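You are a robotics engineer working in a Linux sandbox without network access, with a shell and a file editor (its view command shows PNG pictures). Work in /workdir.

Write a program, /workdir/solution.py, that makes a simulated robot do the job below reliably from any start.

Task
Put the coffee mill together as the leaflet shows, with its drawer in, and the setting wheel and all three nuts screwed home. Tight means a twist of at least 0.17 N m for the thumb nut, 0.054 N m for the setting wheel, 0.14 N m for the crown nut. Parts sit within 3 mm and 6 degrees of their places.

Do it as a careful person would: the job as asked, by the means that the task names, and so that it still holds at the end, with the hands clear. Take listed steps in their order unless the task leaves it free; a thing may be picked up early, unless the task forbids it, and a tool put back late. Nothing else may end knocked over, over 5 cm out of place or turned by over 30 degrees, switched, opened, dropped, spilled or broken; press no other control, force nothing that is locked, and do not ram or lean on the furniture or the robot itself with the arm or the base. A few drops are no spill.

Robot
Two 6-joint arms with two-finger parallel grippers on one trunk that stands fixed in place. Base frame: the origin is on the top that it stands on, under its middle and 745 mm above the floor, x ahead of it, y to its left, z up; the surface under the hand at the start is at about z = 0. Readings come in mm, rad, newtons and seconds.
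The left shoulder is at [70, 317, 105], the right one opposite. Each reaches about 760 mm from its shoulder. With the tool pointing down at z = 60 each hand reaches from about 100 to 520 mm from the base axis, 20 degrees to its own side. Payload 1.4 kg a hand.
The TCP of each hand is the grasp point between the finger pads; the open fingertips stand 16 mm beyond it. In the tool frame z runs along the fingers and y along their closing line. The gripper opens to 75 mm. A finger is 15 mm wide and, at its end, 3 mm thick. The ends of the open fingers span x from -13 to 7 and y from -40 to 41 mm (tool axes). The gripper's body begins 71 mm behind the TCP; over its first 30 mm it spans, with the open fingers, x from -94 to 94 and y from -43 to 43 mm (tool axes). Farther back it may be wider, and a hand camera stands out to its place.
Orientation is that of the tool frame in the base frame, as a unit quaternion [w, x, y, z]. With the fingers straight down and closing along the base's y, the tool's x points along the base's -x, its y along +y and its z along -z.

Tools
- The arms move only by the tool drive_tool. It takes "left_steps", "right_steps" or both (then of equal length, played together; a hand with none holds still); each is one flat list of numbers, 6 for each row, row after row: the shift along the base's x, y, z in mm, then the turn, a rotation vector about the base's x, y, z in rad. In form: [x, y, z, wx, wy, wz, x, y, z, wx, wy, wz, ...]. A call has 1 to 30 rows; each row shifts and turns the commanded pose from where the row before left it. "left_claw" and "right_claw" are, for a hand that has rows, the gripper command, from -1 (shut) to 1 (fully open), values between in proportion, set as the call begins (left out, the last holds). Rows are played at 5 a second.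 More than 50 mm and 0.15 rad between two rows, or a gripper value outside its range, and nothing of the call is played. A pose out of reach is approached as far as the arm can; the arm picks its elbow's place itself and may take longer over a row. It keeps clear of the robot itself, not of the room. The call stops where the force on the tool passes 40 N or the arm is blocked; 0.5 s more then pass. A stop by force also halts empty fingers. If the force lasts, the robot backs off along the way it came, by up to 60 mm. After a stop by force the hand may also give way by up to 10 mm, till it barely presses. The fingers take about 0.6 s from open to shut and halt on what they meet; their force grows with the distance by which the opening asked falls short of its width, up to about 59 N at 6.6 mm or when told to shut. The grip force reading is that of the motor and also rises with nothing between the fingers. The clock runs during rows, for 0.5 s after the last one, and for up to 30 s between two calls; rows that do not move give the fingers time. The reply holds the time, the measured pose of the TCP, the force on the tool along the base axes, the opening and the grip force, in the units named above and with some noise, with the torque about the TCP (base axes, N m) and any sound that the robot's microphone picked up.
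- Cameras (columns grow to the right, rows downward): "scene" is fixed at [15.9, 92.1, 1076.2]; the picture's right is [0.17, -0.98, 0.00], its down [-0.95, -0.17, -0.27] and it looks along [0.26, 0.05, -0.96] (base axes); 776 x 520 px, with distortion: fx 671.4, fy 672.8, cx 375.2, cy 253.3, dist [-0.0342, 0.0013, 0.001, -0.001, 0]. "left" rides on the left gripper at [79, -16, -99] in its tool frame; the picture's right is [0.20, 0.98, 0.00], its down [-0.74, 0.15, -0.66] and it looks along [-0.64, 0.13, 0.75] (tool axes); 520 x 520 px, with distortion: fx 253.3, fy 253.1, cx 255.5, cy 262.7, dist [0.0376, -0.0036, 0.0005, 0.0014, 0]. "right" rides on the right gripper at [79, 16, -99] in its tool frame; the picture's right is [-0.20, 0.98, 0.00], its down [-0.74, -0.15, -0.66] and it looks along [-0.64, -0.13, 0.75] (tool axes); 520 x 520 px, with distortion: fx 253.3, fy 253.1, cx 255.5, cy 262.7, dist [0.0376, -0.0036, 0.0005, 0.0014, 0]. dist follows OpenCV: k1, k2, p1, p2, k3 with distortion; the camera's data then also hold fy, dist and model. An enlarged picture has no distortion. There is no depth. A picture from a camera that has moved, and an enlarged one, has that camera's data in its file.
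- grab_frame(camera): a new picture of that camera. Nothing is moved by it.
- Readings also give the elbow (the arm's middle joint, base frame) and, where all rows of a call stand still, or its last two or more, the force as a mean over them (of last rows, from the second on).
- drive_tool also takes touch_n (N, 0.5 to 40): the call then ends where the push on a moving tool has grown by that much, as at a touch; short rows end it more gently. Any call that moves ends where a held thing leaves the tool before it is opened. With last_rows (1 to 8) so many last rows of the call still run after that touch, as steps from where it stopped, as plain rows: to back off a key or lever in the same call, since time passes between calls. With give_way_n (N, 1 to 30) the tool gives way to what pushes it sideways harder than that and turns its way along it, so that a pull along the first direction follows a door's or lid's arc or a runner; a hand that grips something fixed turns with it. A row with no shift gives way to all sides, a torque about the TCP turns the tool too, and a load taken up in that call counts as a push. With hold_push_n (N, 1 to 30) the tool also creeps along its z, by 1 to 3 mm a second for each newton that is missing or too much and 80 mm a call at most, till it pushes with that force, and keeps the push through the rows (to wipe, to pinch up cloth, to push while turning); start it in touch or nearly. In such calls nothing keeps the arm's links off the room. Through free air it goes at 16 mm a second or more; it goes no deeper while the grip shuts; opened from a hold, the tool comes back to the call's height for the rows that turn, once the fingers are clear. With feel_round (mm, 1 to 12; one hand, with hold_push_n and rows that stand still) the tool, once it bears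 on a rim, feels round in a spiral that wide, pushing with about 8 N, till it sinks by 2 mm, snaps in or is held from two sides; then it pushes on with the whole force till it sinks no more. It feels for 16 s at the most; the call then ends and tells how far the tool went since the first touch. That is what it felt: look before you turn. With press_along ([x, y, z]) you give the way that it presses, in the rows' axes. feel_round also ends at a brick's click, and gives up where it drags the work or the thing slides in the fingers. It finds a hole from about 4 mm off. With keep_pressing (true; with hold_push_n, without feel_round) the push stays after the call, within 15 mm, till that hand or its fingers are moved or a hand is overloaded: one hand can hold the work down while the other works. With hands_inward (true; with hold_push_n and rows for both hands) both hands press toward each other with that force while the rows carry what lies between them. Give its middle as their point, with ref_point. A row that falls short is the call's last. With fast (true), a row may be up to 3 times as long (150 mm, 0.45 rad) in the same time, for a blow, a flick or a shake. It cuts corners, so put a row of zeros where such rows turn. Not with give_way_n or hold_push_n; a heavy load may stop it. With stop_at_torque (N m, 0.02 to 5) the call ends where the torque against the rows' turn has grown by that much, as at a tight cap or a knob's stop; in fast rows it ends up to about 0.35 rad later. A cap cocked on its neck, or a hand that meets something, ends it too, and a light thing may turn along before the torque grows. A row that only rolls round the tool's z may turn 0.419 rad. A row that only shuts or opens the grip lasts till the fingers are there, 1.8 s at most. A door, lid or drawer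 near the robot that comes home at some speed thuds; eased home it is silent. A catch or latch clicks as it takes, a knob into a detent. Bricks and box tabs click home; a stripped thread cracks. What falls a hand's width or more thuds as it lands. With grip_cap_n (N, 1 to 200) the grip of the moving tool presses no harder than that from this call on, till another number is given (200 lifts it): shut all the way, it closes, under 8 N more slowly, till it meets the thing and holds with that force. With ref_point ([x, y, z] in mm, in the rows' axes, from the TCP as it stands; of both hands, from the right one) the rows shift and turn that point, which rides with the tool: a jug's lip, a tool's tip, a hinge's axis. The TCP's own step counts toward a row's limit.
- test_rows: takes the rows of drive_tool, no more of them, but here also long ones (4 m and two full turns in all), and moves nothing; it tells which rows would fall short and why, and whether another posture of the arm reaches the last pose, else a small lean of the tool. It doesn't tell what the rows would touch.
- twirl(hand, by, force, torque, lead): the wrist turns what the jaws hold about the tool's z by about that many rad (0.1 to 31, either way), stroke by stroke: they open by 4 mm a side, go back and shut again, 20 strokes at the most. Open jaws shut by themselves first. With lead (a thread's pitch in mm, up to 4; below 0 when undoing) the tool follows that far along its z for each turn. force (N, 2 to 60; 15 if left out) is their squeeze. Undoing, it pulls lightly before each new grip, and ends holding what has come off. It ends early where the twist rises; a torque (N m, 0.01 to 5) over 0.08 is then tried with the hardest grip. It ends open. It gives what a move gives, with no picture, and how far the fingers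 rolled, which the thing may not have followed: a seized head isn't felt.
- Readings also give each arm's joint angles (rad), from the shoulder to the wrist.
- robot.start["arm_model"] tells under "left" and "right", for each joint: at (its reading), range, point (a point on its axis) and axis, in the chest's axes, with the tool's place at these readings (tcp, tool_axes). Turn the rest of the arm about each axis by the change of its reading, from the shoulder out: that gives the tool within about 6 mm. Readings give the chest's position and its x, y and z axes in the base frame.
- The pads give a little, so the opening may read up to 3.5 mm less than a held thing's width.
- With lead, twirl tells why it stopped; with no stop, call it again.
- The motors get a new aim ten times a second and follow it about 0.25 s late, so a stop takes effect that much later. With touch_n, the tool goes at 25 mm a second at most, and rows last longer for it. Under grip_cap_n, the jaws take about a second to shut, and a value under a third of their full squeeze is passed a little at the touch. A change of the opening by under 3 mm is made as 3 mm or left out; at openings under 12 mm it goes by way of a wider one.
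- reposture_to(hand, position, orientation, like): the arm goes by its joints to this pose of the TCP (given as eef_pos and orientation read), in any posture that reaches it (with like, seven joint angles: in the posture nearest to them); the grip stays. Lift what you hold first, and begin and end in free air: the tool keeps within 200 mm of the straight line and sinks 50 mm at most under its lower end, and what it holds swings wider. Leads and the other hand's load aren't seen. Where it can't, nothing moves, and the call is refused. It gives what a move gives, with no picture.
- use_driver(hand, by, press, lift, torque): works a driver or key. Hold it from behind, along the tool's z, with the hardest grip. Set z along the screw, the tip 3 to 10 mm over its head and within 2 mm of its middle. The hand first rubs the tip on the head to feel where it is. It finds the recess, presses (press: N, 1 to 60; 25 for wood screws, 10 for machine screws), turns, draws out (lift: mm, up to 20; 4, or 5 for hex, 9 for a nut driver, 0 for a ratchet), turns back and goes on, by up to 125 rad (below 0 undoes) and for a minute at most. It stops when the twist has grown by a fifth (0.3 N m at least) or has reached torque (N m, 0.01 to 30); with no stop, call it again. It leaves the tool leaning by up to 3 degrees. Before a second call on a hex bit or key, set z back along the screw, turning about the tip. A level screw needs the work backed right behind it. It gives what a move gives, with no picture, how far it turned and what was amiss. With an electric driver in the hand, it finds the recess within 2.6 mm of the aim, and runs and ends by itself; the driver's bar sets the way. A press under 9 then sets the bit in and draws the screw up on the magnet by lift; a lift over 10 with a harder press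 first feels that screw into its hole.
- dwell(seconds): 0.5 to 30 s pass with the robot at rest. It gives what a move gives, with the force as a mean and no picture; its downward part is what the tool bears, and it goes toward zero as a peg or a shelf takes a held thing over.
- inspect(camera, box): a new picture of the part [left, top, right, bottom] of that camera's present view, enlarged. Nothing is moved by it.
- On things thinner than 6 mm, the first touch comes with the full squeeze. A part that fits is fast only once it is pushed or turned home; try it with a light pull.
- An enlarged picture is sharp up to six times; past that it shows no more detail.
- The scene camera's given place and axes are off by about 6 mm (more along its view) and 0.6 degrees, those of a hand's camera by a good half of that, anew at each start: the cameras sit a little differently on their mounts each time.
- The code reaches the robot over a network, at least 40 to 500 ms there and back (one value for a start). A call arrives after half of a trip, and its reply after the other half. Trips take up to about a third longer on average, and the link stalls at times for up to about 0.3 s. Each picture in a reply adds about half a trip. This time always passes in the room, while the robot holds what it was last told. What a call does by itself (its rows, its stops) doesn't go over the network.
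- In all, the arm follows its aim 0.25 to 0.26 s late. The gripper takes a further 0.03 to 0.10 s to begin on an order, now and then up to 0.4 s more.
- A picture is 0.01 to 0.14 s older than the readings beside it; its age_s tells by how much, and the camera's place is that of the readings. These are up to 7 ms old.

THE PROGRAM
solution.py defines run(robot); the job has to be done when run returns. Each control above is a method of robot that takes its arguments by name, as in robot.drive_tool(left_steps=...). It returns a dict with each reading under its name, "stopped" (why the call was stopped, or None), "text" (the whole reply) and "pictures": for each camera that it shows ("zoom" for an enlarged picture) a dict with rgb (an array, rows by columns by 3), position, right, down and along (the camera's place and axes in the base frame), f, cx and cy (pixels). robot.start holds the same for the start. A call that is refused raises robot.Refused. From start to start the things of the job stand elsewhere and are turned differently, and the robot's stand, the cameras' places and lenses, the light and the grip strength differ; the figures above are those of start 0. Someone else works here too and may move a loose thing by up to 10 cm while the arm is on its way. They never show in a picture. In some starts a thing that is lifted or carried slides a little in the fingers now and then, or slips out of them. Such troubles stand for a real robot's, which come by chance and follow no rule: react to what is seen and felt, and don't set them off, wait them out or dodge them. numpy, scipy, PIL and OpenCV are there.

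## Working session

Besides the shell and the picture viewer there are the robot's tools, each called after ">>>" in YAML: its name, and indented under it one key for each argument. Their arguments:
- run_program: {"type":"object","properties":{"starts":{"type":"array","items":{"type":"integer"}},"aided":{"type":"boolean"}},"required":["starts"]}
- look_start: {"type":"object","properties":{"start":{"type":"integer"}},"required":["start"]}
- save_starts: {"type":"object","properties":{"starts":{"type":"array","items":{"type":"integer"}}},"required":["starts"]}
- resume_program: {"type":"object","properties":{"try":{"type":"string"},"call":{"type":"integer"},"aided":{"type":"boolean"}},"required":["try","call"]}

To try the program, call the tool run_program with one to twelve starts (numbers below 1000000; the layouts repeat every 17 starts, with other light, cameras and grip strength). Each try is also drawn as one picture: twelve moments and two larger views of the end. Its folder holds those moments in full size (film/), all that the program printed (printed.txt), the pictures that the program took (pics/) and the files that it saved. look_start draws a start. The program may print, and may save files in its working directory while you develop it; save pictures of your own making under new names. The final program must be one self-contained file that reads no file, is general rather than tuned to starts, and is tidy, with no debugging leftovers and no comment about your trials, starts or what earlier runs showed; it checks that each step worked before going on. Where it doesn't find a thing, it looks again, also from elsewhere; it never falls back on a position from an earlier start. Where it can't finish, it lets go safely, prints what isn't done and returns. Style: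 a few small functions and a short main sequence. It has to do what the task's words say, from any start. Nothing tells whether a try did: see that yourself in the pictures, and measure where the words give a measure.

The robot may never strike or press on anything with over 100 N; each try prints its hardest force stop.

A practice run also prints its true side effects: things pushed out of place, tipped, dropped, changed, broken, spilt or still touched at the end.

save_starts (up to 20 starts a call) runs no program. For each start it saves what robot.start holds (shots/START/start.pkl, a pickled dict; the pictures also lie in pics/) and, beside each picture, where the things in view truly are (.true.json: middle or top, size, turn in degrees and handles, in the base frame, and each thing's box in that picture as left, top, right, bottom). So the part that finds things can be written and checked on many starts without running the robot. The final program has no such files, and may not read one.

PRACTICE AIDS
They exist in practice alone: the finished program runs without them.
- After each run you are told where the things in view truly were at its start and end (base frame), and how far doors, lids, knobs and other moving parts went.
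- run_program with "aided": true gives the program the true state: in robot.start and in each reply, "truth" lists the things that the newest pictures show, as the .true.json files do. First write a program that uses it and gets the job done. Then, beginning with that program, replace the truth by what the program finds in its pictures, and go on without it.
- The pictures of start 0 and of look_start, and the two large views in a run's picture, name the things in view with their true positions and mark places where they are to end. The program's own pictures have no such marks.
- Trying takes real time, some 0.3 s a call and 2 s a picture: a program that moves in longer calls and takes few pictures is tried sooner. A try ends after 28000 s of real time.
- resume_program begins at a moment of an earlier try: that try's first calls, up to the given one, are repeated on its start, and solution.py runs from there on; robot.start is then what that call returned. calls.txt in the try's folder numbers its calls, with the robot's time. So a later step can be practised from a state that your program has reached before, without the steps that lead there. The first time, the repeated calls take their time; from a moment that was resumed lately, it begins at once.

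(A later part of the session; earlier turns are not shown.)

```bash
cd /workdir && cat src/e_calibration.py src/f_parts.py src/h_main.py; sed -n 1,260p src/g_work.py
```

```text
# ---------------------------------------------------------------- calibration

# How far off the given figures may be: an arm's joints, its base and its camera; the fixed camera; a landmark.
ARM_DOUBT = [0.03, 0.02, 0.02, 0.04, 0.04, 0.05] + [8, 8, 5, 0.015, 0.02, 1e-4] + [3, 3, 5, 0.006, 0.006, 0.006]
SCENE_DOUBT = [1e-4] * 12 + [6, 6, 10, 0.012, 0.012, 0.012]
LANDMARK_DOUBT = [30, 30, 0.2]


class Calibration:
    """Finds the errors of the arms and cameras from sightings of things that stand on the table."""

    def __init__(self, cameras, landmarks):
        self.cameras, self.landmarks = cameras, landmarks
        self.doubt = np.concatenate([ARM_DOUBT if camera.arm else SCENE_DOUBT for camera in cameras]
                                    + [LANDMARK_DOUBT] * len(landmarks))
        self.sightings = []

    def add(self, camera, view, landmark, found):
        """Takes in a fit; without a landmark it is one of the camera's own fingers."""
        joints = camera.arm.joints() - camera.arm.offsets if camera.arm else None
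        self.sightings.append((camera, joints, inv(view.pose) @ found.pose, landmark, found.firmness))
        for _ in range(3):
            self.improve()

    def terms(self, camera, joints, relative, landmark, firmness):
        """A sighting's miss and how it depends on the unknowns, both weighted."""
        carrier = camera.arm.forward(joints + camera.arm.offsets)[0] if camera.arm else np.eye(4)
        eye = carrier @ camera.given @ camera.mount
        seen = eye @ relative
        point, first = seen[:3, 3], 18 * self.cameras.index(camera)
        slopes = np.zeros((6, len(self.doubt)))
        slopes[:, first + 12:first + 18] = twist_at(eye[:3, :3], eye[:3, 3], point)
        spread = np.linalg.inv(firmness) + np.diag(np.repeat([0.15, 0.001], 3) ** 2)
        if landmark:
            slopes[[0, 1, 5], 18 * len(self.cameras) + 3 * self.landmarks.index(landmark) + np.arange(3)] = -1
        if landmark and camera.arm:
            swing = twist_at(np.eye(3), carrier[:3, 3], point) @ camera.arm.forward(joints + camera.arm.offsets)[1]
            slopes[:, first:first + 12] = np.c_[swing, twist_at(np.eye(3), camera.arm.base[:3, 3], point)]
            spread += swing @ swing.T * np.radians(0.1) ** 2
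        weights = np.linalg.inv(np.linalg.cholesky(spread))
        return weights @ gap(seen, landmark.pose if landmark else carrier), weights @ slopes

    def improve(self):
        misses, slopes = map(np.array, zip(*(self.terms(*sighting) for sighting in self.sightings)))
        state = np.zeros(len(self.doubt))
        for row, camera in zip(state[:18 * len(self.cameras)].reshape(-1, 18), self.cameras):
            row[12:] = gap(np.eye(4), camera.mount)
            if camera.arm:
                row[:12] = np.r_[camera.arm.offsets, gap(at(*camera.arm.foot), camera.arm.base)]
        trust = np.ones(len(misses))
        for _ in range(6):
            trusted = (slopes * trust[:, None, None]).reshape(-1, len(state))
            step = np.linalg.solve(trusted.T @ slopes.reshape(-1, len(state)) + np.diag(self.doubt ** -2),
                                   trusted.T @ misses.ravel() - state / self.doubt ** 2)
            self.misses = norm(misses - slopes @ step)
            trust = 1 / (1 + (self.misses / 4) ** 2)
        for row, camera in zip(step[:18 * len(self.cameras)].reshape(-1, 18), self.cameras):
            camera.mount = camera.mount @ nudge(np.eye(4), row[12:])
            if camera.arm:
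                camera.arm.offsets, camera.arm.base = camera.arm.offsets + row[:6], nudge(camera.arm.base, row[6:12])
        for (x, y, yaw), landmark in zip(step[18 * len(self.cameras):].reshape(-1, 3), self.landmarks):
            landmark.pose = nudge(landmark.pose, np.array([x, y, 0, 0, 0, yaw]))


# ---------------------------------------------------------------- the job

class Grip:
    """How a kind of part is taken.

    point: where the fingertips take it; width: their opening there, below 0 where they are spread inside it;
    headings: those the tool may have in the part's frame; symmetry: the turn after which the part looks the same;
    leans: those of the tool, the best first; drop: how far over its place it is let go.
    """

    def __init__(self, point, width, headings=range(0, 360, 15), symmetry=15, leans=(15, 20, 25), drop=1.0):
        self.point, self.width, self.headings, self.symmetry = point, width, headings, symmetry
        self.leans, self.drop = leans, drop

    def fits(self, opening):
        """Whether the fingers' opening tells that they hold the part."""
        return abs(opening - abs(self.width) + 1.5) < min(abs(self.width) / 2, 3.5)

    def hold(self, heading, lean):
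        """The tool's pose in the frame of the part."""
        x, y, z = self.point
        return pointing(x, y, z + 0.06 * lean, heading, lean) @ at(-1, 0, -12)


GRIPS = {"box": Grip((0, 0, 57), -30, (90, 270), 360, (0, 10, 20)),
         "drawer": Grip((0, -22, 19), 18, (90,), 360, (25, 15)),
         "seat": Grip((0, 0, 4.5), 62, (0, 180), 180, (10, 20), 6),
         "ring": Grip((0, 0, 11), 52, leans=(12, 18), drop=0.3),
         "spindle": Grip((0, 0, 46), 10),
         "hopper": Grip((0, 0, 8.5), -36, drop=3),
         "pillar": Grip((0, 0, 40), 14, drop=12),
         "bridge": Grip((0, 0, 3), 20, (0, 180), 180),
         "nut": Grip((0, 0, 6), 25, leans=(20, 25), drop=5.5),
         "washer": Grip((0, 0, 4), 22, drop=6),
         "wheel": Grip((0, 0, 5.5), 34, leans=(20, 25), drop=5),
         "crank": Grip((0, 0, 5), 20, (0, 180), 360, (20, 25, 30)),
         "crown": Grip((0, 0, 6.5), 21, leans=(20, 25), drop=6)}
SQUARE = Grip((0, 0, 149.5), 7, (0, 90, 180, 270))
DRAWER_WALL = Grip((37.9, 50, 20), 4, (90, 270), 360, (10, 20))

# lead: mm a turn. push: how far (mm) the hand leans on the part as it runs down, which keeps the spindle from turning
# along; press: the same in newtons for tightening. It is tight when it resists with a twist (N m) over some steps
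# (degrees); the spindle or the box then slips.
Thread = namedtuple("Thread", "lead push press twist steps step")


class Part:
    """A thing on the table, at `pose`, or on the mill, at `place` in the box's frame.

    home: where it belongs there; entries: the heights at which it may catch on its way; mate: what it goes onto.
    """

    def __init__(self, name, kind, home=None, entries=(), mate=None, thread=None):
        self.name, self.kind, self.mesh, self.grip = name, kind, MESHES[kind], GRIPS.get(kind)
        self.home, self.entries, self.mate, self.thread = home, entries, mate, thread
        self.pose = self.place = None

    def is_home(self, place):
        return norm(gap(self.home, place)[:3]) < 2.5 and tilt_of(place) < 5

    def settle(self, seen):
        """Takes note of where the part sits on the mill; what its seat fixes is known better than it is seen."""
        x, y = (self.home if self.thread or self.kind in ("pillar", "washer", "crank") else seen)[:2, 3]
        seated = self.thread or self.is_home(seen) and self.kind != "spindle"
        self.place = at(x, y, (seen if self.thread else self.home)[2, 3], yaw_of(seen)) if seated else seen

    def over(self, place):
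        """Where the part is lined up before it goes to a place."""
        return at(0, -112, 3) @ place if self.kind == "drawer" else at(z=self.entries[0] + 5 - place[2, 3]) @ place


def parts_in_order():
    seat = Part("burr seat", "seat", at(z=62), [137.5, 122])
    ring = Part("burr ring", "ring", at(z=67), [71, 69], seat)
    spindle = Part("spindle", "spindle", at(z=69), [77], seat)
    return [Part("drawer", "drawer", at(0, -60, 10)), seat, ring, spindle,
            Part("hopper", "hopper", at(z=81), [87], ring),
            Part("first pillar", "pillar", at(-50, 0, 67), [137.5, 122]),
            Part("second pillar", "pillar", at(50, 0, 67), [137.5, 122]),
            Part("bridge", "bridge", at(z=117.7), [162, 151.5, 142.4, 137.5, 122], spindle),
            Part("first thumb nut", "nut", at(-50, 0, 123.7), [137.5], thread=Thread(1, 0, 0, 0.3, 2, 3)),
            Part("second thumb nut", "nut", at(50, 0, 123.7), [137.5], thread=Thread(1, 0, 0, 0.3, 2, 3)),
            Part("thrust washer", "washer", at(z=123.7), [162, 151.5, 142.4], spindle),
            Part("setting wheel", "wheel", at(z=127.7), [162, 151.5, 142.4], spindle, Thread(1.5, 10, 24, 0.11, 3, 12)),
            Part("crank", "crank", at(z=142.4), [162, 151.5], spindle),
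            Part("crown nut", "crown", at(z=151.4), [162], spindle, Thread(1, 10, 32, 0.19, 4, 10))]


def run(robot):
    shop = Workshop(robot)
    todo = list(shop.parts)
    try:
        shop.survey()
        while todo:
            shop.mount(todo[0])
            todo.pop(0)
        shop.park()
    except Trouble as trouble:
        print(f"Stopped: {trouble}. Not done: {', '.join(part.name for part in todo)}.")


class Workshop:
    """The robot and what it knows of the things on the table."""

    def __init__(self, robot):
        self.link = Link(robot)
        self.arms = [Arm(self.link, side) for side in ("left", "right")]
        self.cameras = {arm: Camera(self.link, arm.side, arm) for arm in self.arms}
        self.scene = Camera(self.link, "scene")
        self.box, self.parts = Part("box", "box"), parts_in_order()
        self.crank = self.parts[-2]
        self.boards = [Part("board", "board"), Part("board", "board")]
        self.fixtures = [TRUNK]
        self.holder = self.load = self.grip = self.hold = None

    def mill(self, *but):
        return sum((part.mesh.moved(part.place) for part in self.parts if part.place is not None and part not in but),
                   self.box.mesh)

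    def mesh_of(self, part):
        return self.mill() if part is self.box else part.mesh

    def hands(self):
        return [mesh for arm in self.arms for mesh in arm.meshes()]

    def things(self, *but):
        """The meshes of the mill and the loose parts where they stand, but for some."""
        meshes = [part.mesh.moved(part.pose) for part in self.parts if part.pose is not None and part not in but]
        return meshes + ([] if self.box in but else [self.mill(*but).moved(self.box.pose)])

    def others(self, *but):
        return self.hands() + self.things(*but)

    def relief(self, margin, *but):
        """The things in the way; while parts are missing, the boards count as tall as the tallest part."""
        tall = 107 * (sum(part.pose is None and part.place is None for part in self.parts) > 1)
        boards = [board.mesh.moved(at(z=tall) @ board.pose) for board in self.boards]
        return Relief([*self.fixtures, *self.things(*but), *boards], margin)

    def other(self, arm):
        return self.arms[arm is self.arms[0]]

    def is_clear(self, arm, waypoints):
        """Whether an arm keeps clear of the other one and of the trunk."""
        body = self.other(arm).skeleton(self.other(arm).joints())
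        balls = np.vstack([arm.skeleton(joints) for joints in waypoints])
        return norm(balls[:, None] - body).min() > 135 and norm(balls[:, :2]).min() > 100

    def move(self, arm, pose, part=None, way=DOWN, **options):
        """Takes a hand to a pose, with a part if it holds one. The other hand makes room."""
        load = apply(inv(self.hold), part.mesh.points) if part else np.zeros((0, 3))
        waypoints = arm.route(pose, self.relief(21, part), load, way)
        if not self.is_clear(arm, waypoints):
            self.withdraw(self.other(arm))
        arm.travel(waypoints, **options)

    def withdraw(self, arm, bearing=30):
        """Takes a hand to its own side."""
        stand = at(*arm.foot, 0, np.sign(arm.foot[1]) * bearing) @ pointing(240, 0, 175, 0, 20)
        if arm is self.holder:
            arm.travel(arm.route(stand, self.relief(21, self.load), apply(inv(self.hold), self.load.mesh.points)))
        else:
            arm.travel(arm.route(stand, self.relief(21)), opening=FULL_OPENING)

    def calibrate(self):
        calibration = self.calibration = Calibration([*self.cameras.values(), self.scene], [self.box, *self.boards])
        for arm, camera in self.cameras.items():
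            near, far = sorted(self.boards, key=lambda board: arm.distance(board.pose))
            stations = [(self.box, 0, 12, 190), (self.box, 60, 20, 185), (self.box, 0, 45, 200), (self.box, -60, 15, 175),
                        (far, 0, 20, 150), (far, 40, 5, 120),
                        (near, 55, 12, 160), (near, 0, 12, 185), (near, -55, 22, 160), (near, 0, 0, 130)]
            for number, (thing, spin, lean, height) in enumerate(stations):
                bearing = arm.bearing(thing.pose)
                ahead = height * np.tan(np.radians(min(lean, 30) + 25)) * 0.6
                goal = at(*thing.pose[:2, 3], height, bearing + spin) @ pointing(-ahead, 0, 0, 0, lean)
                while (arm.solve(goal, margin=0.08) is None or not 150 < arm.distance(goal) < 450
                       or self.relief(20).depth(apply(goal, hand_points(62))) > -15):
                    goal[:2, 3] += 0.05 * (apply(at(*arm.foot, 0, bearing), [240, 0, 0])[:2] - goal[:2, 3])
                    goal[2, 3] += 0.05 * (165 - goal[2, 3])
                    goal = goal @ pitch(-0.3)
                self.move(arm, goal, opening=(62, 30)[number == 1])
                if number < 2:
                    view = camera.look(apply(arm.pose(), [[0, -42, 25], [0, 42, 25], [0, 0, -25]]))
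                    mesh, pose = fingers(arm.opening()), arm.pose()
                    found = fit([view], [Guess(mesh, slide(view, mesh, pose, 7), [5, 5, 5, 1, 1, 1])], [PALM.moved(pose)],
                                (16, 8, 4, 3))
                    calibration.add(camera, view, None, found)
                view = camera.look(apply(thing.pose, thing.mesh.points), 35)
                others = self.others(thing)
                if thing is self.box:
                    guess = Guess(thing.mesh, swivel(view, thing.mesh, thing.pose, others), [15, 15, 15, 5, 5, 5])
                else:
                    start = slide(view, thing.mesh, thing.pose, 30, others, np.eye(4), (-2, 0, 2))
                    guess = Guess(thing.mesh, start, [6, 6, 4, 1.2, 1.2, 2])
                found = fit([view], [guess], others, (18, 10, 5, 3, 3))
                if found.support > 0.55:
                    calibration.add(camera, view, thing, found)
            self.withdraw(arm, 85)

    def sight(self, arm, part, reach=20):
        """Looks at a thing that stands about where it is thought to be."""
        for reach, yaws in ((reach, [0]), (40, range(-40, 41, 4) if part.grip.symmetry > 15 else [0])):
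            view = self.cameras[arm].look(apply(part.pose, self.mesh_of(part).points), reach + 5)
            if part is self.box and self.crank.place is not None:
                self.follow_crank(view)
            mesh, others = self.mesh_of(part), self.others(part)
            guess = Guess(mesh, slide(view, mesh, part.pose, reach, others, np.eye(4), yaws), [5, 5, 1.5, 0.2, 0.2, 6])
            if fit([view], [guess], others, (12, 6, 4, 3)).support > 0.5:
                part.pose = upright(guess.pose)
                return
        raise Trouble(f"the {part.name} isn't where it was")

    def follow_crank(self, view):
        """Finds how the crank is turned on the mill."""
        mesh, others = self.crank.mesh, self.others(self.crank)
        for yaws in ([0], range(0, 360, 4)):
            start = slide(view, mesh, self.box.pose @ self.crank.place, 3, others, np.eye(4), yaws)
            guess = fit([view], [Guess(mesh, start, [1.5, 1.5, 1, 0.5, 0.5, 5])], others, (12, 6, 4, 3))
            if guess.support > 0.55:
                self.crank.place = at(*self.crank.place[:3, 3], yaw_of(inv(self.box.pose) @ guess.pose))
                return True
        return False

    def watch(self, arm, target):
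        """Takes a hand to where its camera sees a point of the mill from another side than the working hand's."""
        camera, worker = self.cameras[arm], self.other(arm)
        target, relief = apply(self.box.pose, target), self.relief(40)
        across = unit(target - self.cameras[worker].pose()[:3, 3])
        outline, now, low = hand_points(FULL_OPENING), arm.pose(), self.relief(21)

        def cost(stand):
            eye = stand @ camera.given
            ray = target - eye[:3, 3]
            heading, aside = np.degrees(np.arctan2(ray[1], ray[0])), np.degrees(np.arccos(unit(ray) @ eye[:3, 2]))
            return (80 * abs(unit(ray) @ across) + 0.1 * norm(ray) + 5 * max(aside - 28, 0)
                    + 3 * max(28 - abs(wrap(heading - yaw_of(self.box.pose), 180)), 0)
                    + 0.1 * arm.spin(stand) + min(0.3 * norm((stand - now)[:3, 3]), 12))

        def is_free(stand):
            points = apply(stand, outline)
            return (relief.depth(points) < -15 and norm(points[:, :2] - target[:2]).min() > 130
                    and arm.solve(stand) is not None and self.is_clear(arm, arm.route(stand, low)))

        stands = [now] + [at(*arm.foot, 0, bearing) @ pointing(reach, 0, 190, spin, lean) for bearing in range(-70, 71, 10)
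                          for reach in range(220, 421, 50) for spin in range(-90, 91, 15) for lean in (30, 45)]
        stand = next(filter(is_free, sorted(stands, key=cost)))
        if stand is not now:
            self.move(arm, stand, opening=FULL_OPENING)
        self.sight(arm, self.box)
        self.skew = np.eye(4)

    def holds(self, arm, grip, pose, relief):
        """The ways in which an arm can take a part that lies at a pose, the best first."""
        outline = hand_points(abs(grip.width) + 16)
        for lean in grip.leans:
            holds = [grip.hold(heading, lean) for heading in grip.headings]
            for hold in sorted(holds, key=lambda hold: arm.spin(pose @ hold)):
                if relief.depth(apply(pose @ hold, outline)) < 2 and arm.reaches(pose @ hold, at(z=45) @ pose @ hold):
                    yield hold

    def places(self, arm, part, hold):
        """The part's places in the box's frame that the arm reaches with a hold, the best first."""
        places = [part.home @ at(yaw=yaw) for yaw in range(0, 360, part.grip.symmetry)]
        if part.kind in ("ring", "hopper"):
            places = [part.home @ at(yaw=yaw - heading_of(hold)) for yaw in ((0, 180), (75, 105, 255, 285))[part.kind == "hopper"]
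                      if abs(wrap(yaw - heading_of(hold), 90)) < 1]
        for place in sorted(places, key=lambda place: arm.spin(self.box.pose @ place @ at(yaw=-40 * bool(part.thread)) @ hold)):
            if arm.reaches(self.box.pose @ place @ hold, self.box.pose @ at(z=10) @ part.over(place) @ hold):
                yield place

    def grasp(self, arm, part, hold, grip, above=45):
        """Grips a part; hold is the tool's pose in the part's frame."""
        opening = min(grip.width + 16, FULL_OPENING) if grip.width > 0 else 12
        self.move(arm, arm.over(part.pose @ hold, above), opening=opening)
        self.sight(arm, part)
        arm.aim(arm.over(part.pose @ hold, above - 10), tolerance=2)
        self.sight(arm, part, 5)
        waypoints = arm.path(*[arm.over(part.pose @ hold, z) for z in np.linspace(above - 12, 0, 4)])
        arm.follow(arm.backed_off(waypoints[0]) + waypoints[1:])
        if gap(part.pose @ hold, arm.pose())[2] > 1:
            arm.glide(part.pose @ hold)
        arm.grip(0 if grip.width > 0 else 8 - grip.width)
        if not grip.fits(arm.opening()):
            raise Trouble(f"the fingers missed the {part.name}")
        carried = inv(arm.pose()) @ part.pose
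        self.holder, self.load, self.grip = arm, part, grip
        self.hold = inv(at(0, -apply(carried, grip.point)[1]) @ carried)

    def take(self, arm, part, hold, grip=None):
        self.grasp(arm, part, hold, grip or part.grip)
        arm.shift(z=30)
        self.check_hold(arm, part)

    def release(self, arm, grip):
        arm.grip(min(grip.width + 10, FULL_OPENING) if grip.width > 0 else 22)
        self.holder = None

    def set_down(self, arm, part, spot):
        self.move(arm, at(z=12) @ spot @ self.hold, part)
        self.check_hold(arm, part)
        arm.glide(spot @ self.hold, stride=6)
        part.pose = spot
        self.release(arm, self.grip)
        arm.rise(50)

    def held(self, arm, part, pose=None):
        if not self.grip.fits(arm.opening()):
            raise Trouble(f"the {part.name} has slipped")
        pose = arm.pose() @ inv(self.hold) if pose is None else pose
        return Guess(part.mesh, pose, [1.5, 0.7, 1.5, 1, 3, 2], arm.pose()[:3, :3])

    def check_hold(self, arm, part):
        pose, others = arm.pose() @ inv(self.hold), self.others(part)
        view = self.cameras[arm].look(apply(pose, part.mesh.points), 10)
        guess = max((fit([view], [self.held(arm, part, start)], others, (14, 7, 4, 3))
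                     for start in (pose, slide(view, part.mesh, pose, 8, others))), key=lambda guess: guess.support)
        self.hold, part.pose = inv(guess.pose) @ arm.pose(), guess.pose
        return guess

    def both_look(self, arm, points, load, reach):
        """Takes a picture of some points with either hand, and lines both up on the mill, the working hand and its load."""
        watcher = self.other(arm)
        own = self.cameras[arm].look(points, least=100)
        side = self.cameras[watcher].look(apply(inv(self.skew), points), least=110)
        side.pose = self.skew @ side.pose
        hand, mill = sum(load, arm.meshes()[0]), self.mill()
        moved = slide(side, mill, self.box.pose, reach, [hand, *self.hands()]) @ inv(self.box.pose)
        self.box.pose = moved @ self.box.pose
        stand, shifts = mill.moved(self.box.pose), np.mgrid[-6:7, -6:7, -5:6].reshape(3, -1).T * reach / 6
        score = (own.match(*own.contour(stand, [hand, *self.hands()], 9), shifts, 3)
                 + side.match(*side.contour(hand, [stand, *watcher.meshes()], 9), -shifts, 3))
        shift = at(*shifts[score.argmax()])
        self.box.pose, side.pose = shift @ self.box.pose, shift @ side.pose
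        return own, side

    def fit_mill(self, arm, views, part, guess, *loose):
        """Fits a part, the mill and some loose parts of it to both hands' views. Returns the part's pose on the mill."""
        box = Guess(self.mill(part, *loose), self.box.pose, [1.5, 1.5, 1, 0.3, 0.3, 1.5])
        box.first = upright(box.pose)
        mates = [Guess(mate.mesh, self.box.pose @ mate.place, [0.5, 0.5, 1, 0.5, 0.5, 5]) for mate in loose]
        fit(views, [guess, box, *mates], self.others(part, self.box), (12, 6, 4, 3))
        self.skew, self.box.pose = views[1].pose @ inv(self.cameras[self.other(arm)].pose()), box.pose
        for mate, found in zip(loose, mates):
            if found.support > 0.5:
                mate.settle(inv(box.pose) @ found.pose)
        return inv(box.pose) @ guess.pose

    def compare(self, arm, part, around=None):
        """Looks at the held part and the mill with both hands, closely where points of the mill are given.

        Returns the part's pose in the box's frame.
        """
        held = self.held(arm, part)
        load = part.mesh.moved(held.pose)
        points = np.vstack([load.points, apply(self.box.pose, self.mill().points if around is None else around)])
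        views = self.both_look(arm, points, [load], 9 if around is None else 4)
        seen = self.fit_mill(arm, views, part, held, *([part.mate] if part.mate and around is not None else []))
        self.hold, part.pose = inv(held.pose) @ arm.pose(), held.pose
        return seen
```

```bash
cd /workdir && sed -n 260,710p src/g_work.py
```

```text
        return seen

    def centred(self, part, place, height):
        """A place, moved to a height and onto the axis of the part's mate."""
        place = at(z=height - place[2, 3]) @ place
        if part.mate and height > (141 if part.kind == "bridge" else part.entries[-1] - 1.5):
            place[:2, 3] = apply(part.mate.place, [0, 0, height - part.mate.place[2, 3]])[:2]
        return place

    def steer(self, arm, part, place, around, way=DOWN, tolerance=0.8):
        """Brings the held part to a place in the box's frame; it is to go on a way from there."""
        for attempt in range(4):
            seen = self.compare(arm, part, around if attempt else None)
            place = self.centred(part, place, place[2, 3])
            if part.grip.symmetry == 15:
                place = at(*place[:3, 3], yaw_of(seen))
            miss = gap(place, seen)
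            if attempt and norm(np.cross(miss[:3], way)) < tolerance and abs(miss[:3] @ way) < 3.5 and norm(miss[3:]) < 0.02:
                return seen
            arm.aim(self.box.pose @ place @ self.hold, self.box.pose[:3, :3] @ way, tolerance - 0.1, inv(self.hold))
        return self.compare(arm, part, around)

    def present(self, arm, part, place):
        """Brings the held part over its place, in line with it."""
        over = part.over(place)
        goal = self.box.pose @ over @ self.hold
        outline = np.vstack([apply(goal, hand_points(arm.opening())), apply(self.box.pose @ over, part.mesh.points)])
        above = max(self.relief(10, part).depth(outline) + 12, 8)
        self.move(arm, arm.over(goal, above), part)
        self.watch(self.other(arm), over[:3, 3])
        if above > 20:
            self.compare(arm, part)
            arm.glide(self.box.pose @ at(z=above - 8) @ over @ self.hold)
            arm.glide(self.box.pose @ at(z=6) @ over @ self.hold)
        around = apply(over, part.mesh.points * [1, 1, 0] - [0, 0, 20])
        return self.steer(arm, part, over, around), around

    def peck(self, arm, spot):
        """Lifts the held part off what it has caught on and sets it down on a spot, a few times or till it sinks in."""
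        for _ in range(3):
            held = arm.pose() @ inv(self.hold)
            if held[2, 3] < spot[2, 3] - 1.2:
                break
            tool = nudge(held, 0.6 * gap(held, spot) * [1, 1, 0, 1, 1, 1]) @ self.hold
            lifted, down = arm.path(at(z=13) @ tool, tool)
            arm.follow([lifted, *arm.backed_off(lifted), down], stride=7)

    def lower(self, arm, part, place, seen, around):
        """Lowers the held part to its place, and seeks the way where it catches."""
        end, aimed, stalls = place[2, 3] + part.grip.drop, seen[2, 3], 0
        while (height := seen[2, 3]) > end + 1.5:
            if stalls > 9:
                arm.glide(self.box.pose @ part.over(place) @ self.hold, stride=10)
                raise Trouble(f"the {part.name} doesn't go down")
            ledge = max((entry for entry in part.entries if entry < height + 1.2), default=-99)
            miss = gap(seen, self.centred(part, place, height)) * [1, 1, 0, 1, 1, part.grip.symmetry > 15]
            if height - aimed > 3 and (stalls or height < ledge + 1.2):
                aside = 0.12 * max(stalls - 2, 0) * at(yaw=137 * stalls)[:3, 0]
                self.peck(arm, self.box.pose @ at(*aside) @ nudge(seen, miss))
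            else:
                bottom = max(end - 2, height - 20, ledge - 5 if height < ledge + 7 else ledge + 3) - stalls
                arm.glide(self.box.pose @ at(z=bottom - aimed) @ nudge(seen, 0.5 * miss) @ self.hold, stride=10)
                aimed = bottom
            seen = self.compare(arm, part, around)
            stalls = stalls + 1 if seen[2, 3] > height - 1 else 0
        return seen

    def examine(self, arm, part):
        """Looks where a part sits on the mill, or has stuck on its way there. Returns whether it is seen."""
        way = [nudge(part.place, gap(part.place, part.over(part.place)) * share) for share in np.linspace(0, 1, 40)]
        for places in (way[:1], way):
            points = [apply(self.box.pose @ place, part.mesh.points) for place in (at(z=-20) @ places[0], places[-1])]
            views, others = self.both_look(arm, np.vstack(points), [], 6), self.others(part)
            start = max((self.box.pose @ place for place in places),
                        key=lambda pose: sum(view.score(part.mesh.moved(pose), others) for view in views))
            guess = Guess(part.mesh, start, [1.5, 1.5, 2, 3, 3, 3])
            seen = self.fit_mill(arm, views, part, guess)
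            if guess.support > 0.45:
                part.settle(seen)
                return True
        return False

    def put_down(self, arm, part, place, seen, around):
        seen = self.lower(arm, part, place, seen, around)
        if part.thread:
            part.settle(seen)
        else:
            self.release(arm, part.grip)
            part.place = at(*place[:3, 3], yaw_of(seen))
            arm.rise(45)
        part.pose = self.holder = None

    def push_in(self, arm, drawer, depths):
        """Slides the held drawer on till it is home, and lets go."""
        inward, start = self.box.pose[:3, :3] @ [0, 1, 0], arm.pose()
        for depth in depths:
            arm.glide(at(*inward * depth) @ at(z=-min(depth / 50, 2)) @ start, stride=12)
            seen = self.compare(arm, drawer, self.box.mesh.points)
            if seen[1, 3] > drawer.home[1, 3] - 0.2:
                break
        self.release(arm, drawer.grip)
        drawer.place, drawer.pose = seen, None
        arm.shift(*inward * -15 + [0, 0, 40])

    def slide_in(self, drawer):
        """Takes the drawer by its knob and puts it into the box."""
        arm = self.holder or min(self.arms, key=lambda arm: arm.distance(drawer.pose))
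        if not self.holder:
            def hold_at(pose):
                return next(self.holds(arm, drawer.grip, pose, relief), None)

            relief = self.relief(6, drawer)
            if hold_at(drawer.pose) is None:
                self.put_aside(arm, drawer, DRAWER_WALL, lambda spot: arm.spin(spot @ drawer.grip.hold(90, 25))
                               + abs(arm.distance(spot) - 260) + 2 * max(330 - norm(gap(spot, self.box.pose)[:2]), 0),
                               lambda spot: hold_at(spot) is not None)
            self.make_way(arm, drawer)
            if hold_at(drawer.pose) is None:
                raise Trouble("the drawer's knob is out of reach")
            self.take(arm, drawer, hold_at(drawer.pose))
        over = drawer.over(drawer.home)
        self.move(arm, self.box.pose @ over @ self.hold, drawer, way=self.box.pose[:3, :3] @ [0, 1, 0])
        self.watch(self.other(arm), [0, -90, 40])
        self.steer(arm, drawer, over, block(-66, 66, -85, 0, 0, 62).points, (0, 1, 0))
        self.push_in(arm, drawer, (20, 60, 100, 116, 121, 127))
        return arm

    def grip_at(self, arm, part, spin):
        """The tool's pose on a threaded part on the mill, turned by so much from the way that the arm points."""
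        axis = self.box.pose @ part.place
        return at(*axis[:3, 3], arm.bearing(axis)) @ part.grip.hold(spin, 20)

    def sweep(self, arm, part):
        """The least and the most spin with which an arm can grip a threaded part."""
        spins = [spin for spin in np.arange(-75, 76, 7.5) if arm.reaches(self.grip_at(arm, part, spin))]
        if len(spins) < 6:
            raise Trouble(f"the {arm.side} hand can't turn the {part.name}")
        return spins[0], spins[-1]

    def room(self, arm, part):
        """How far the hand can still turn a part clockwise."""
        return wrap(heading_of(arm.pose()) - arm.bearing(self.box.pose @ part.place)) - self.sweep(arm, part)[0]

    def arc(self, arm, part, start, angles, push=0):
        """The waypoints that turn a gripped part clockwise by the angles, from a pose of the tool."""
        centre = (self.box.pose @ part.place)[:3, 3]
        centre += start[:3, 1] * ((start[:3, 3] - centre) @ start[:3, 1])
        return arm.path(*[at(*centre, -angle) @ at(*-centre) @ at(z=-push) @ start for angle in angles])

    def regrip(self, arm, part, spin=90):
        """Takes a new grip on a threaded part, at the start of a stroke if no spin is given."""
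        if arm.opening() < part.grip.width + 5:
            arm.grip(part.grip.width + 16)
        self.sight(arm, self.box, 6)
        spin = np.clip(spin, *self.sweep(arm, part))
        swing = wrap(heading_of(arm.pose()) - heading_of(self.grip_at(arm, part, spin)))
        if abs(swing) > 10:
            arm.follow(self.arc(arm, part, arm.pose(), np.linspace(0, swing, 12)[1:]))
            self.sight(arm, self.box, 6)
        hold = self.grip_at(arm, part, spin)
        for _ in range(3):
            if norm(gap(arm.pose(), hold)[:3]) > 2:
                arm.glide(hold)
        if not part.grip.fits(arm.grip(0)):
            raise Trouble(f"the fingers missed the {part.name}")

    def wind(self, arm, part):
        """Turns the gripped part by a stroke. Returns if it resisted; if not, the hand has gone back open."""
        start, angles = arm.pose(), np.arange(0, max(self.room(arm, part), 0) + 4, 7.5)
        stopped = arm.follow(self.arc(arm, part, start, angles, part.thread.push), stop_at_torque=0.25)
        part.place = at(z=part.thread.lead * wrap(heading_of(arm.pose()) - heading_of(start)) / 360) @ part.place
        if not stopped:
            back = self.arc(arm, part, start, [*angles[::-3], 0])
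            if part.thread.push:
                arm.follow(back[:1], onward=True)
            arm.follow(back, onward=True, fast=True, opening=part.grip.width + 16)
        return bool(stopped)

    def tighten(self, arm, part):
        """Presses on the gripped part and turns it on in small steps. Returns if the twist came up and stayed."""
        thread, start, room = part.thread, arm.pose(), self.room(arm, part)
        arm.aimed, angle, push, twists = arm.joints(), 0, 0, [0] * thread.steps
        while angle < room and np.mean(twists[-thread.steps:]) < thread.twist:
            while thread.press and push < 70 and (lack := thread.press - arm.reading("force")[2]) > 0:
                push += np.clip(lack, 2, 12)
                if arm.follow(self.arc(arm, part, start, [angle], push), stride=5, onward=True):
                    return False
            angle += thread.step
            if arm.follow(self.arc(arm, part, start, angle - np.array([2, 1, 0]) * thread.step / 3, push), onward=True):
                return False
            twists.append(min(arm.reading("wrist_torque")[2], 1.5 * thread.twist))
            if angle > 4 * thread.step and np.mean(twists[-3:]) < thread.twist / 2:
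                break
        arm.follow(self.arc(arm, part, start, [angle - thread.step / 2]), stride=10, onward=True)
        return np.mean(twists[-thread.steps:]) >= thread.twist

    def screw_home(self, arm, part):
        """Screws a gripped part home stroke by stroke, and lets go."""
        home = part.home[2, 3]
        for stroke in range(40):
            if part.place[2, 3] < home - 0.4 or self.wind(arm, part):
                if self.tighten(arm, part):
                    self.release(arm, part.grip)
                    return arm.rise(30)
                part.place[2, 3] = max(part.place[2, 3], home - 0.2)
            elif stroke % 6 == 5:
                reckoned = part.place[2, 3]
                self.examine(arm, part)
                if part.place[2, 3] < reckoned + 1.5:
                    part.place[2, 3] = reckoned
            self.regrip(arm, part)
        raise Trouble(f"the {part.name} doesn't get tight")

    def line_up_crank(self, arm, crown):
        """Turns the crank, by the tight crown nut, till its knob is at the box's right."""
        for _ in range(6):
            self.sight(self.other(arm), self.box, 6)
            self.sight(arm, self.box, 6)
            yaw = yaw_of(self.crank.place)
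            if abs(yaw) < 2.5:
                return
            yaw = np.clip(yaw, -110, 110)
            self.regrip(arm, crown, yaw / 2)
            arm.follow(self.arc(arm, crown, arm.pose(), np.linspace(0, yaw, 8)))
            self.release(arm, crown.grip)
        raise Trouble("the crank isn't in line")

    def set_square(self, arm):
        """Pinches the spindle's square, which turns its flats in line with the box's sides."""
        hold = min((self.box.pose @ SQUARE.hold(heading, 20) for heading in SQUARE.headings), key=arm.spin)
        self.move(arm, at(z=25) @ hold, opening=25)
        hold = inv(self.box.pose) @ hold
        for yaw in (0, 30, 0, -30):
            self.sight(arm, self.box, 6)
            arm.aim(self.box.pose @ at(yaw=yaw) @ hold, tolerance=2)
            surplus = arm.grip(0) - SQUARE.width + 1
            if abs(surplus) < 0.8 and yaw:
                arm.glide(self.box.pose @ hold)
            arm.grip(25)
            if abs(surplus) < 0.8:
                arm.shift(z=25)
                return
            hold = at(z=2 * np.sign(surplus)) @ hold
        raise Trouble("the spindle's square can't be turned in line")

    def plan(self, arm, part, pose, relief):
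        """A hold and a place with which an arm can take a part from a pose to the mill, or None."""
        return next(((hold, place) for hold in self.holds(arm, part.grip, pose, relief)
                     for place in self.places(arm, part, hold)), None)

    def put_aside(self, arm, part, grip, cost, suits):
        """Puts a part on a cheap, free spot of the table that suits."""
        relief, wide = self.relief(6, part), self.relief(24, part)
        spots = [at(x, y, 0, yaw) for x in range(120, 400, 15) for y in range(-540, 541, 15) for yaw in range(0, 360, 30)]
        spots = sorted((spot for spot in spots if not wide.under(apply(spot, part.mesh.points)).any()), key=cost)
        for hold in self.holds(arm, grip, part.pose, relief):
            for spot in spots[:3000]:
                if (arm.spin(spot @ hold) < 70 and arm.reaches(spot @ hold) and suits(spot)
                        and relief.depth(apply(spot @ hold, hand_points(abs(grip.width) + 16))) < 2):
                    self.take(arm, part, hold, grip)
                    return self.set_down(arm, part, spot)
        raise Trouble(f"there is no room to put down the {part.name}")

    def fetch(self, part):
        """Takes up a part, after the other arm has passed it on if need be. Returns the arm and the part's place."""
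        if self.holder:
            self.check_hold(self.holder, part)
            return self.holder, next(self.places(self.holder, part, self.hold), part.home)
        near, far = sorted(self.arms, key=lambda arm: arm.distance(self.box.pose))
        relief = self.relief(6, part)
        for arm in (near, far) if not part.thread else (near,):
            if plan := self.plan(arm, part, part.pose, relief):
                break
        else:
            self.put_aside(far, part, part.grip, lambda spot: max(near.distance(spot), far.distance(spot)),
                           lambda spot: self.plan(near, part, spot, relief))
            arm, plan = near, self.plan(near, part, part.pose, relief)
        self.take(arm, part, plan[0])
        return arm, plan[1]

    def box_holds(self, stand, relief):
        """The arms and holds with which the box can be slid to a stand."""
        poses = [nudge(self.box.pose, gap(self.box.pose, stand) * share) for share in np.linspace(1, 0, 7)]
        foot = np.mgrid[-72:73:12, -87:70:12, 0:1].reshape(3, -1).T
        if any(relief.under(apply(pose, foot)).any() for pose in poses[:-2]):
            return
        for lean in self.box.grip.leans:
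            for arm in sorted(self.arms, key=lambda arm: arm.distance(stand)):
                for heading in self.box.grip.headings:
                    hold = self.box.grip.hold(heading, lean)
                    if arm.reaches(*[pose @ hold for pose in poses[::2]]):
                        yield arm, hold

    def move_box(self, cost, suits):
        """Brings the box to a cheap stand that suits, in up to three slides."""
        stands = [at(x, y, 0, yaw) for x in range(170, 340, 15) for y in range(-180, 181, 15) for yaw in range(0, 360, 10)]
        costs, relief = np.array([cost(stand) for stand in stands]), self.relief(12, self.box)
        for _ in range(3):
            now = cost(self.box.pose) if suits(self.box.pose) else np.inf
            ways = np.array([norm(stand[:2, 3] - self.box.pose[:2, 3]) + abs(wrap(yaw_of(stand) - yaw_of(self.box.pose)))
                             for stand in stands])
            better = (stands[k] for k in np.argsort(costs + 0.15 * ways) if costs[k] < now - 40)
            way = next(((stand, *way) for stand in better if suits(stand) for way in self.box_holds(stand, relief)), None)
            if way is None:
                break
            self.slide_box(*way)

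    def slide_box(self, stand, arm, hold):
        """Slides the box with the fingers spread in its hole."""
        self.withdraw(self.other(arm))
        self.move(arm, arm.over(self.box.pose @ hold, 95), opening=10)
        self.sight(arm, self.box)
        joints = arm.path(self.box.pose @ hold)[0]
        arm.follow(arm.backed_off(arm.raised(joints, 80)) + [arm.raised(joints, 50), arm.raised(joints, 25), joints], stride=25)
        arm.grip(36)
        step = gap(self.box.pose, stand) * [1, 1, 0, 0, 0, 1]
        hold = inv(self.box.pose) @ arm.pose()
        arm.follow(arm.path(*[nudge(self.box.pose, step * k / 8) @ hold for k in range(1, 9)]), stride=20)
        goal = arm.aimed
        for _ in range(3):
            arm.follow([arm.aimed + 0.7 * (goal - arm.joints())], stride=20, onward=True)
        arm.follow([arm.joints()], onward=True)
        self.box.pose = arm.pose() @ inv(hold)
        self.box.pose = at(*self.box.pose[:2, 3], 0, yaw_of(self.box.pose))
        arm.grip(10)
        arm.rise(100)
        self.sight(arm, self.box)

    def make_way(self, arm, drawer):
        """Stands the box where an arm can slide the drawer in."""
        hold, relief = drawer.grip.hold(90, 25), self.relief(15, self.box, drawer)
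        ends = [drawer.over(drawer.home) @ hold, drawer.home @ hold]
        outline = np.vstack([apply(ends[0], hand_points(35)), apply(drawer.over(drawer.home), drawer.mesh.points)])

        def cost(stand):
            return sum(3 * max(arm.spin(stand @ end) - 55, 0) + 2 * max(abs(arm.distance(stand @ end) - 310) - 90, 0)
                       for end in ends)

        self.move_box(cost, lambda stand: relief.depth(apply(stand, outline)) < -2 and arm.reaches(*[stand @ end for end in ends]))

    def draw_near(self):
        """Stands the box where one arm can work over it with upright fingers, and the other one reaches it."""
        def cost(stand):
            near, far = sorted(self.arms, key=lambda arm: arm.distance(stand))
            slant = wrap(yaw_of(stand) - near.bearing(stand))
            return (4 * max(abs(near.distance(stand) - 255) - 15, 0) + 0.5 * far.distance(stand)
                    + 2 * min(abs(slant + 35), abs(slant - 45), 60)
                    + 2 * max(abs(wrap(yaw_of(stand) - far.bearing(stand), 180)) - 50, 0))

        self.move_box(cost, lambda stand: norm(stand[:2, 3]) > 235)

    def nearest(self):
        return min(self.arms, key=lambda arm: arm.distance(self.box.pose))

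    def park(self):
        for arm in self.arms:
            self.withdraw(arm, 95)

    def take_again(self, arm, part):
        """Grips a part that isn't home on the mill yet, and takes it on toward its place."""
        if part.thread:
            self.move(arm, arm.over(self.grip_at(arm, part, 0), 25), opening=part.grip.width + 16)
            self.watch(self.other(arm), part.place[:3, 3])
            return self.regrip(arm, part)
        place, part.pose, part.place = at(*part.home[:3, 3], yaw_of(part.place)), self.box.pose @ part.place, None
        holds = [(arm, hold) for arm in (arm, self.other(arm)) for hold in self.holds(arm, part.grip, part.pose, self.relief(3, part))]
        if not holds:
            raise Trouble(f"the {part.name} is out of reach")
        arm, hold = holds[0]
        self.grasp(arm, part, hold, part.grip)
        self.watch(self.other(arm), place[:3, 3])
        if part.kind == "drawer":
            return self.push_in(arm, part, np.arange(5, 130, 10))
        around = apply(place, part.mesh.points)
        self.put_down(arm, part, place, self.compare(arm, part, around), around)

    def attach(self, part):
        """Takes a part from where it is to its place, and checks that it is there."""
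        arm = self.nearest()
        if part.place is not None:
            self.take_again(arm, part)
        elif part.kind == "drawer":
            arm = self.slide_in(part)
        else:
            if part.kind == "seat" and not self.holder:
                self.draw_near()
            if part is self.crank and not self.holder:
                self.set_square(arm)
            arm, place = self.fetch(part)
            self.put_down(arm, part, place, *self.present(arm, part, place))
        if part.thread:
            self.screw_home(arm, part)
        if not self.examine(arm, part):
            part.place = None
            raise Trouble(f"the {part.name} isn't on the mill")
        if not part.is_home(part.place):
            raise Trouble(f"the {part.name} doesn't sit right")
        if part.kind == "crown":
            self.line_up_crank(arm, part)

    def mount(self, part):
        for attempt in range(4):
            try:
                if attempt:
                    self.recover(part)
                return self.attach(part)
            except Trouble as trouble:
                print(f"Trouble with the {part.name}: {trouble}.")
        raise Trouble(f"the {part.name} couldn't be put on")

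    def recover(self, part):
        """Frees the hands, and looks for the mill and for a part anew."""
        if self.holder and not self.grip.fits(self.holder.opening()):
            self.holder = None
        for arm in self.arms:
            if arm is not self.holder and arm.reading("grip_force") > 10:
                arm.grip(arm.opening() + 12)
            arm.rise(40)
        self.park()
        self.find(self.box)
        if part.place is None and not self.holder:
            self.find(part)

    def find_leaflet(self, view):
        """The leaflet's stand, from the near edge of the largest white patch."""
        pixels = np.moveaxis(np.mgrid[:view.size[1], :view.size[0]][::-1], 0, -1)
        whiteness = view.rgb.min(2) * (view.on_plane(pixels, 0)[..., 0] > 330)
        paper = cv2.morphologyEx(np.uint8(whiteness > 0.55 * np.percentile(whiteness, 99)), cv2.MORPH_CLOSE, np.ones((5, 5)))
        patch = max(cv2.findContours(paper, cv2.RETR_EXTERNAL, cv2.CHAIN_APPROX_SIMPLE)[0], key=cv2.contourArea)
        corners = view.on_plane(cv2.approxPolyDP(cv2.convexHull(patch), 4, True)[:, 0], 0)
        sides = [side for side in np.stack([corners, np.roll(corners, 1, 0)], 1) if abs(side[0, 1] - side[1, 1]) > 150]
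        if not sides:
            raise Trouble("the leaflet isn't seen")
        right, left = sorted(min(sides, key=lambda side: side[:, 0].sum()), key=lambda corner: corner[1])
        stand = solid(*[outline(0.4 * z, 250, 0, norm(left - right), z, 0) for z in (0, 20, 45, 80, 120, 170, 220, 280)])
        return stand.moved(at(*right, np.degrees(np.arctan2(right[0] - left[0], left[1] - right[1]))))

    def overlook(self, spot, spin=0):
        """Takes the nearer hand over a spot of the table. Returns its camera."""
        arm = min(self.arms, key=lambda arm: arm.distance(spot))
        reach = np.clip(arm.distance(spot) - 20, 200, 330)
        self.move(arm, arm.over(at(*arm.foot, 0, arm.bearing(spot)) @ pointing(reach, 0, 150, spin, 32), 45), opening=FULL_OPENING)
        return self.cameras[arm]

    def tiles(self, camera, count=2):
        """Enlarged pictures that cover a camera's view."""
        size = np.array(camera.picture["rgb"].shape[1::-1])
        half = size * 0.6 / count
        return [camera.enlarge(half + (size - 2 * half) * place / (count - 1), half) for place in np.mgrid[:count, :count].reshape(2, -1).T]
```

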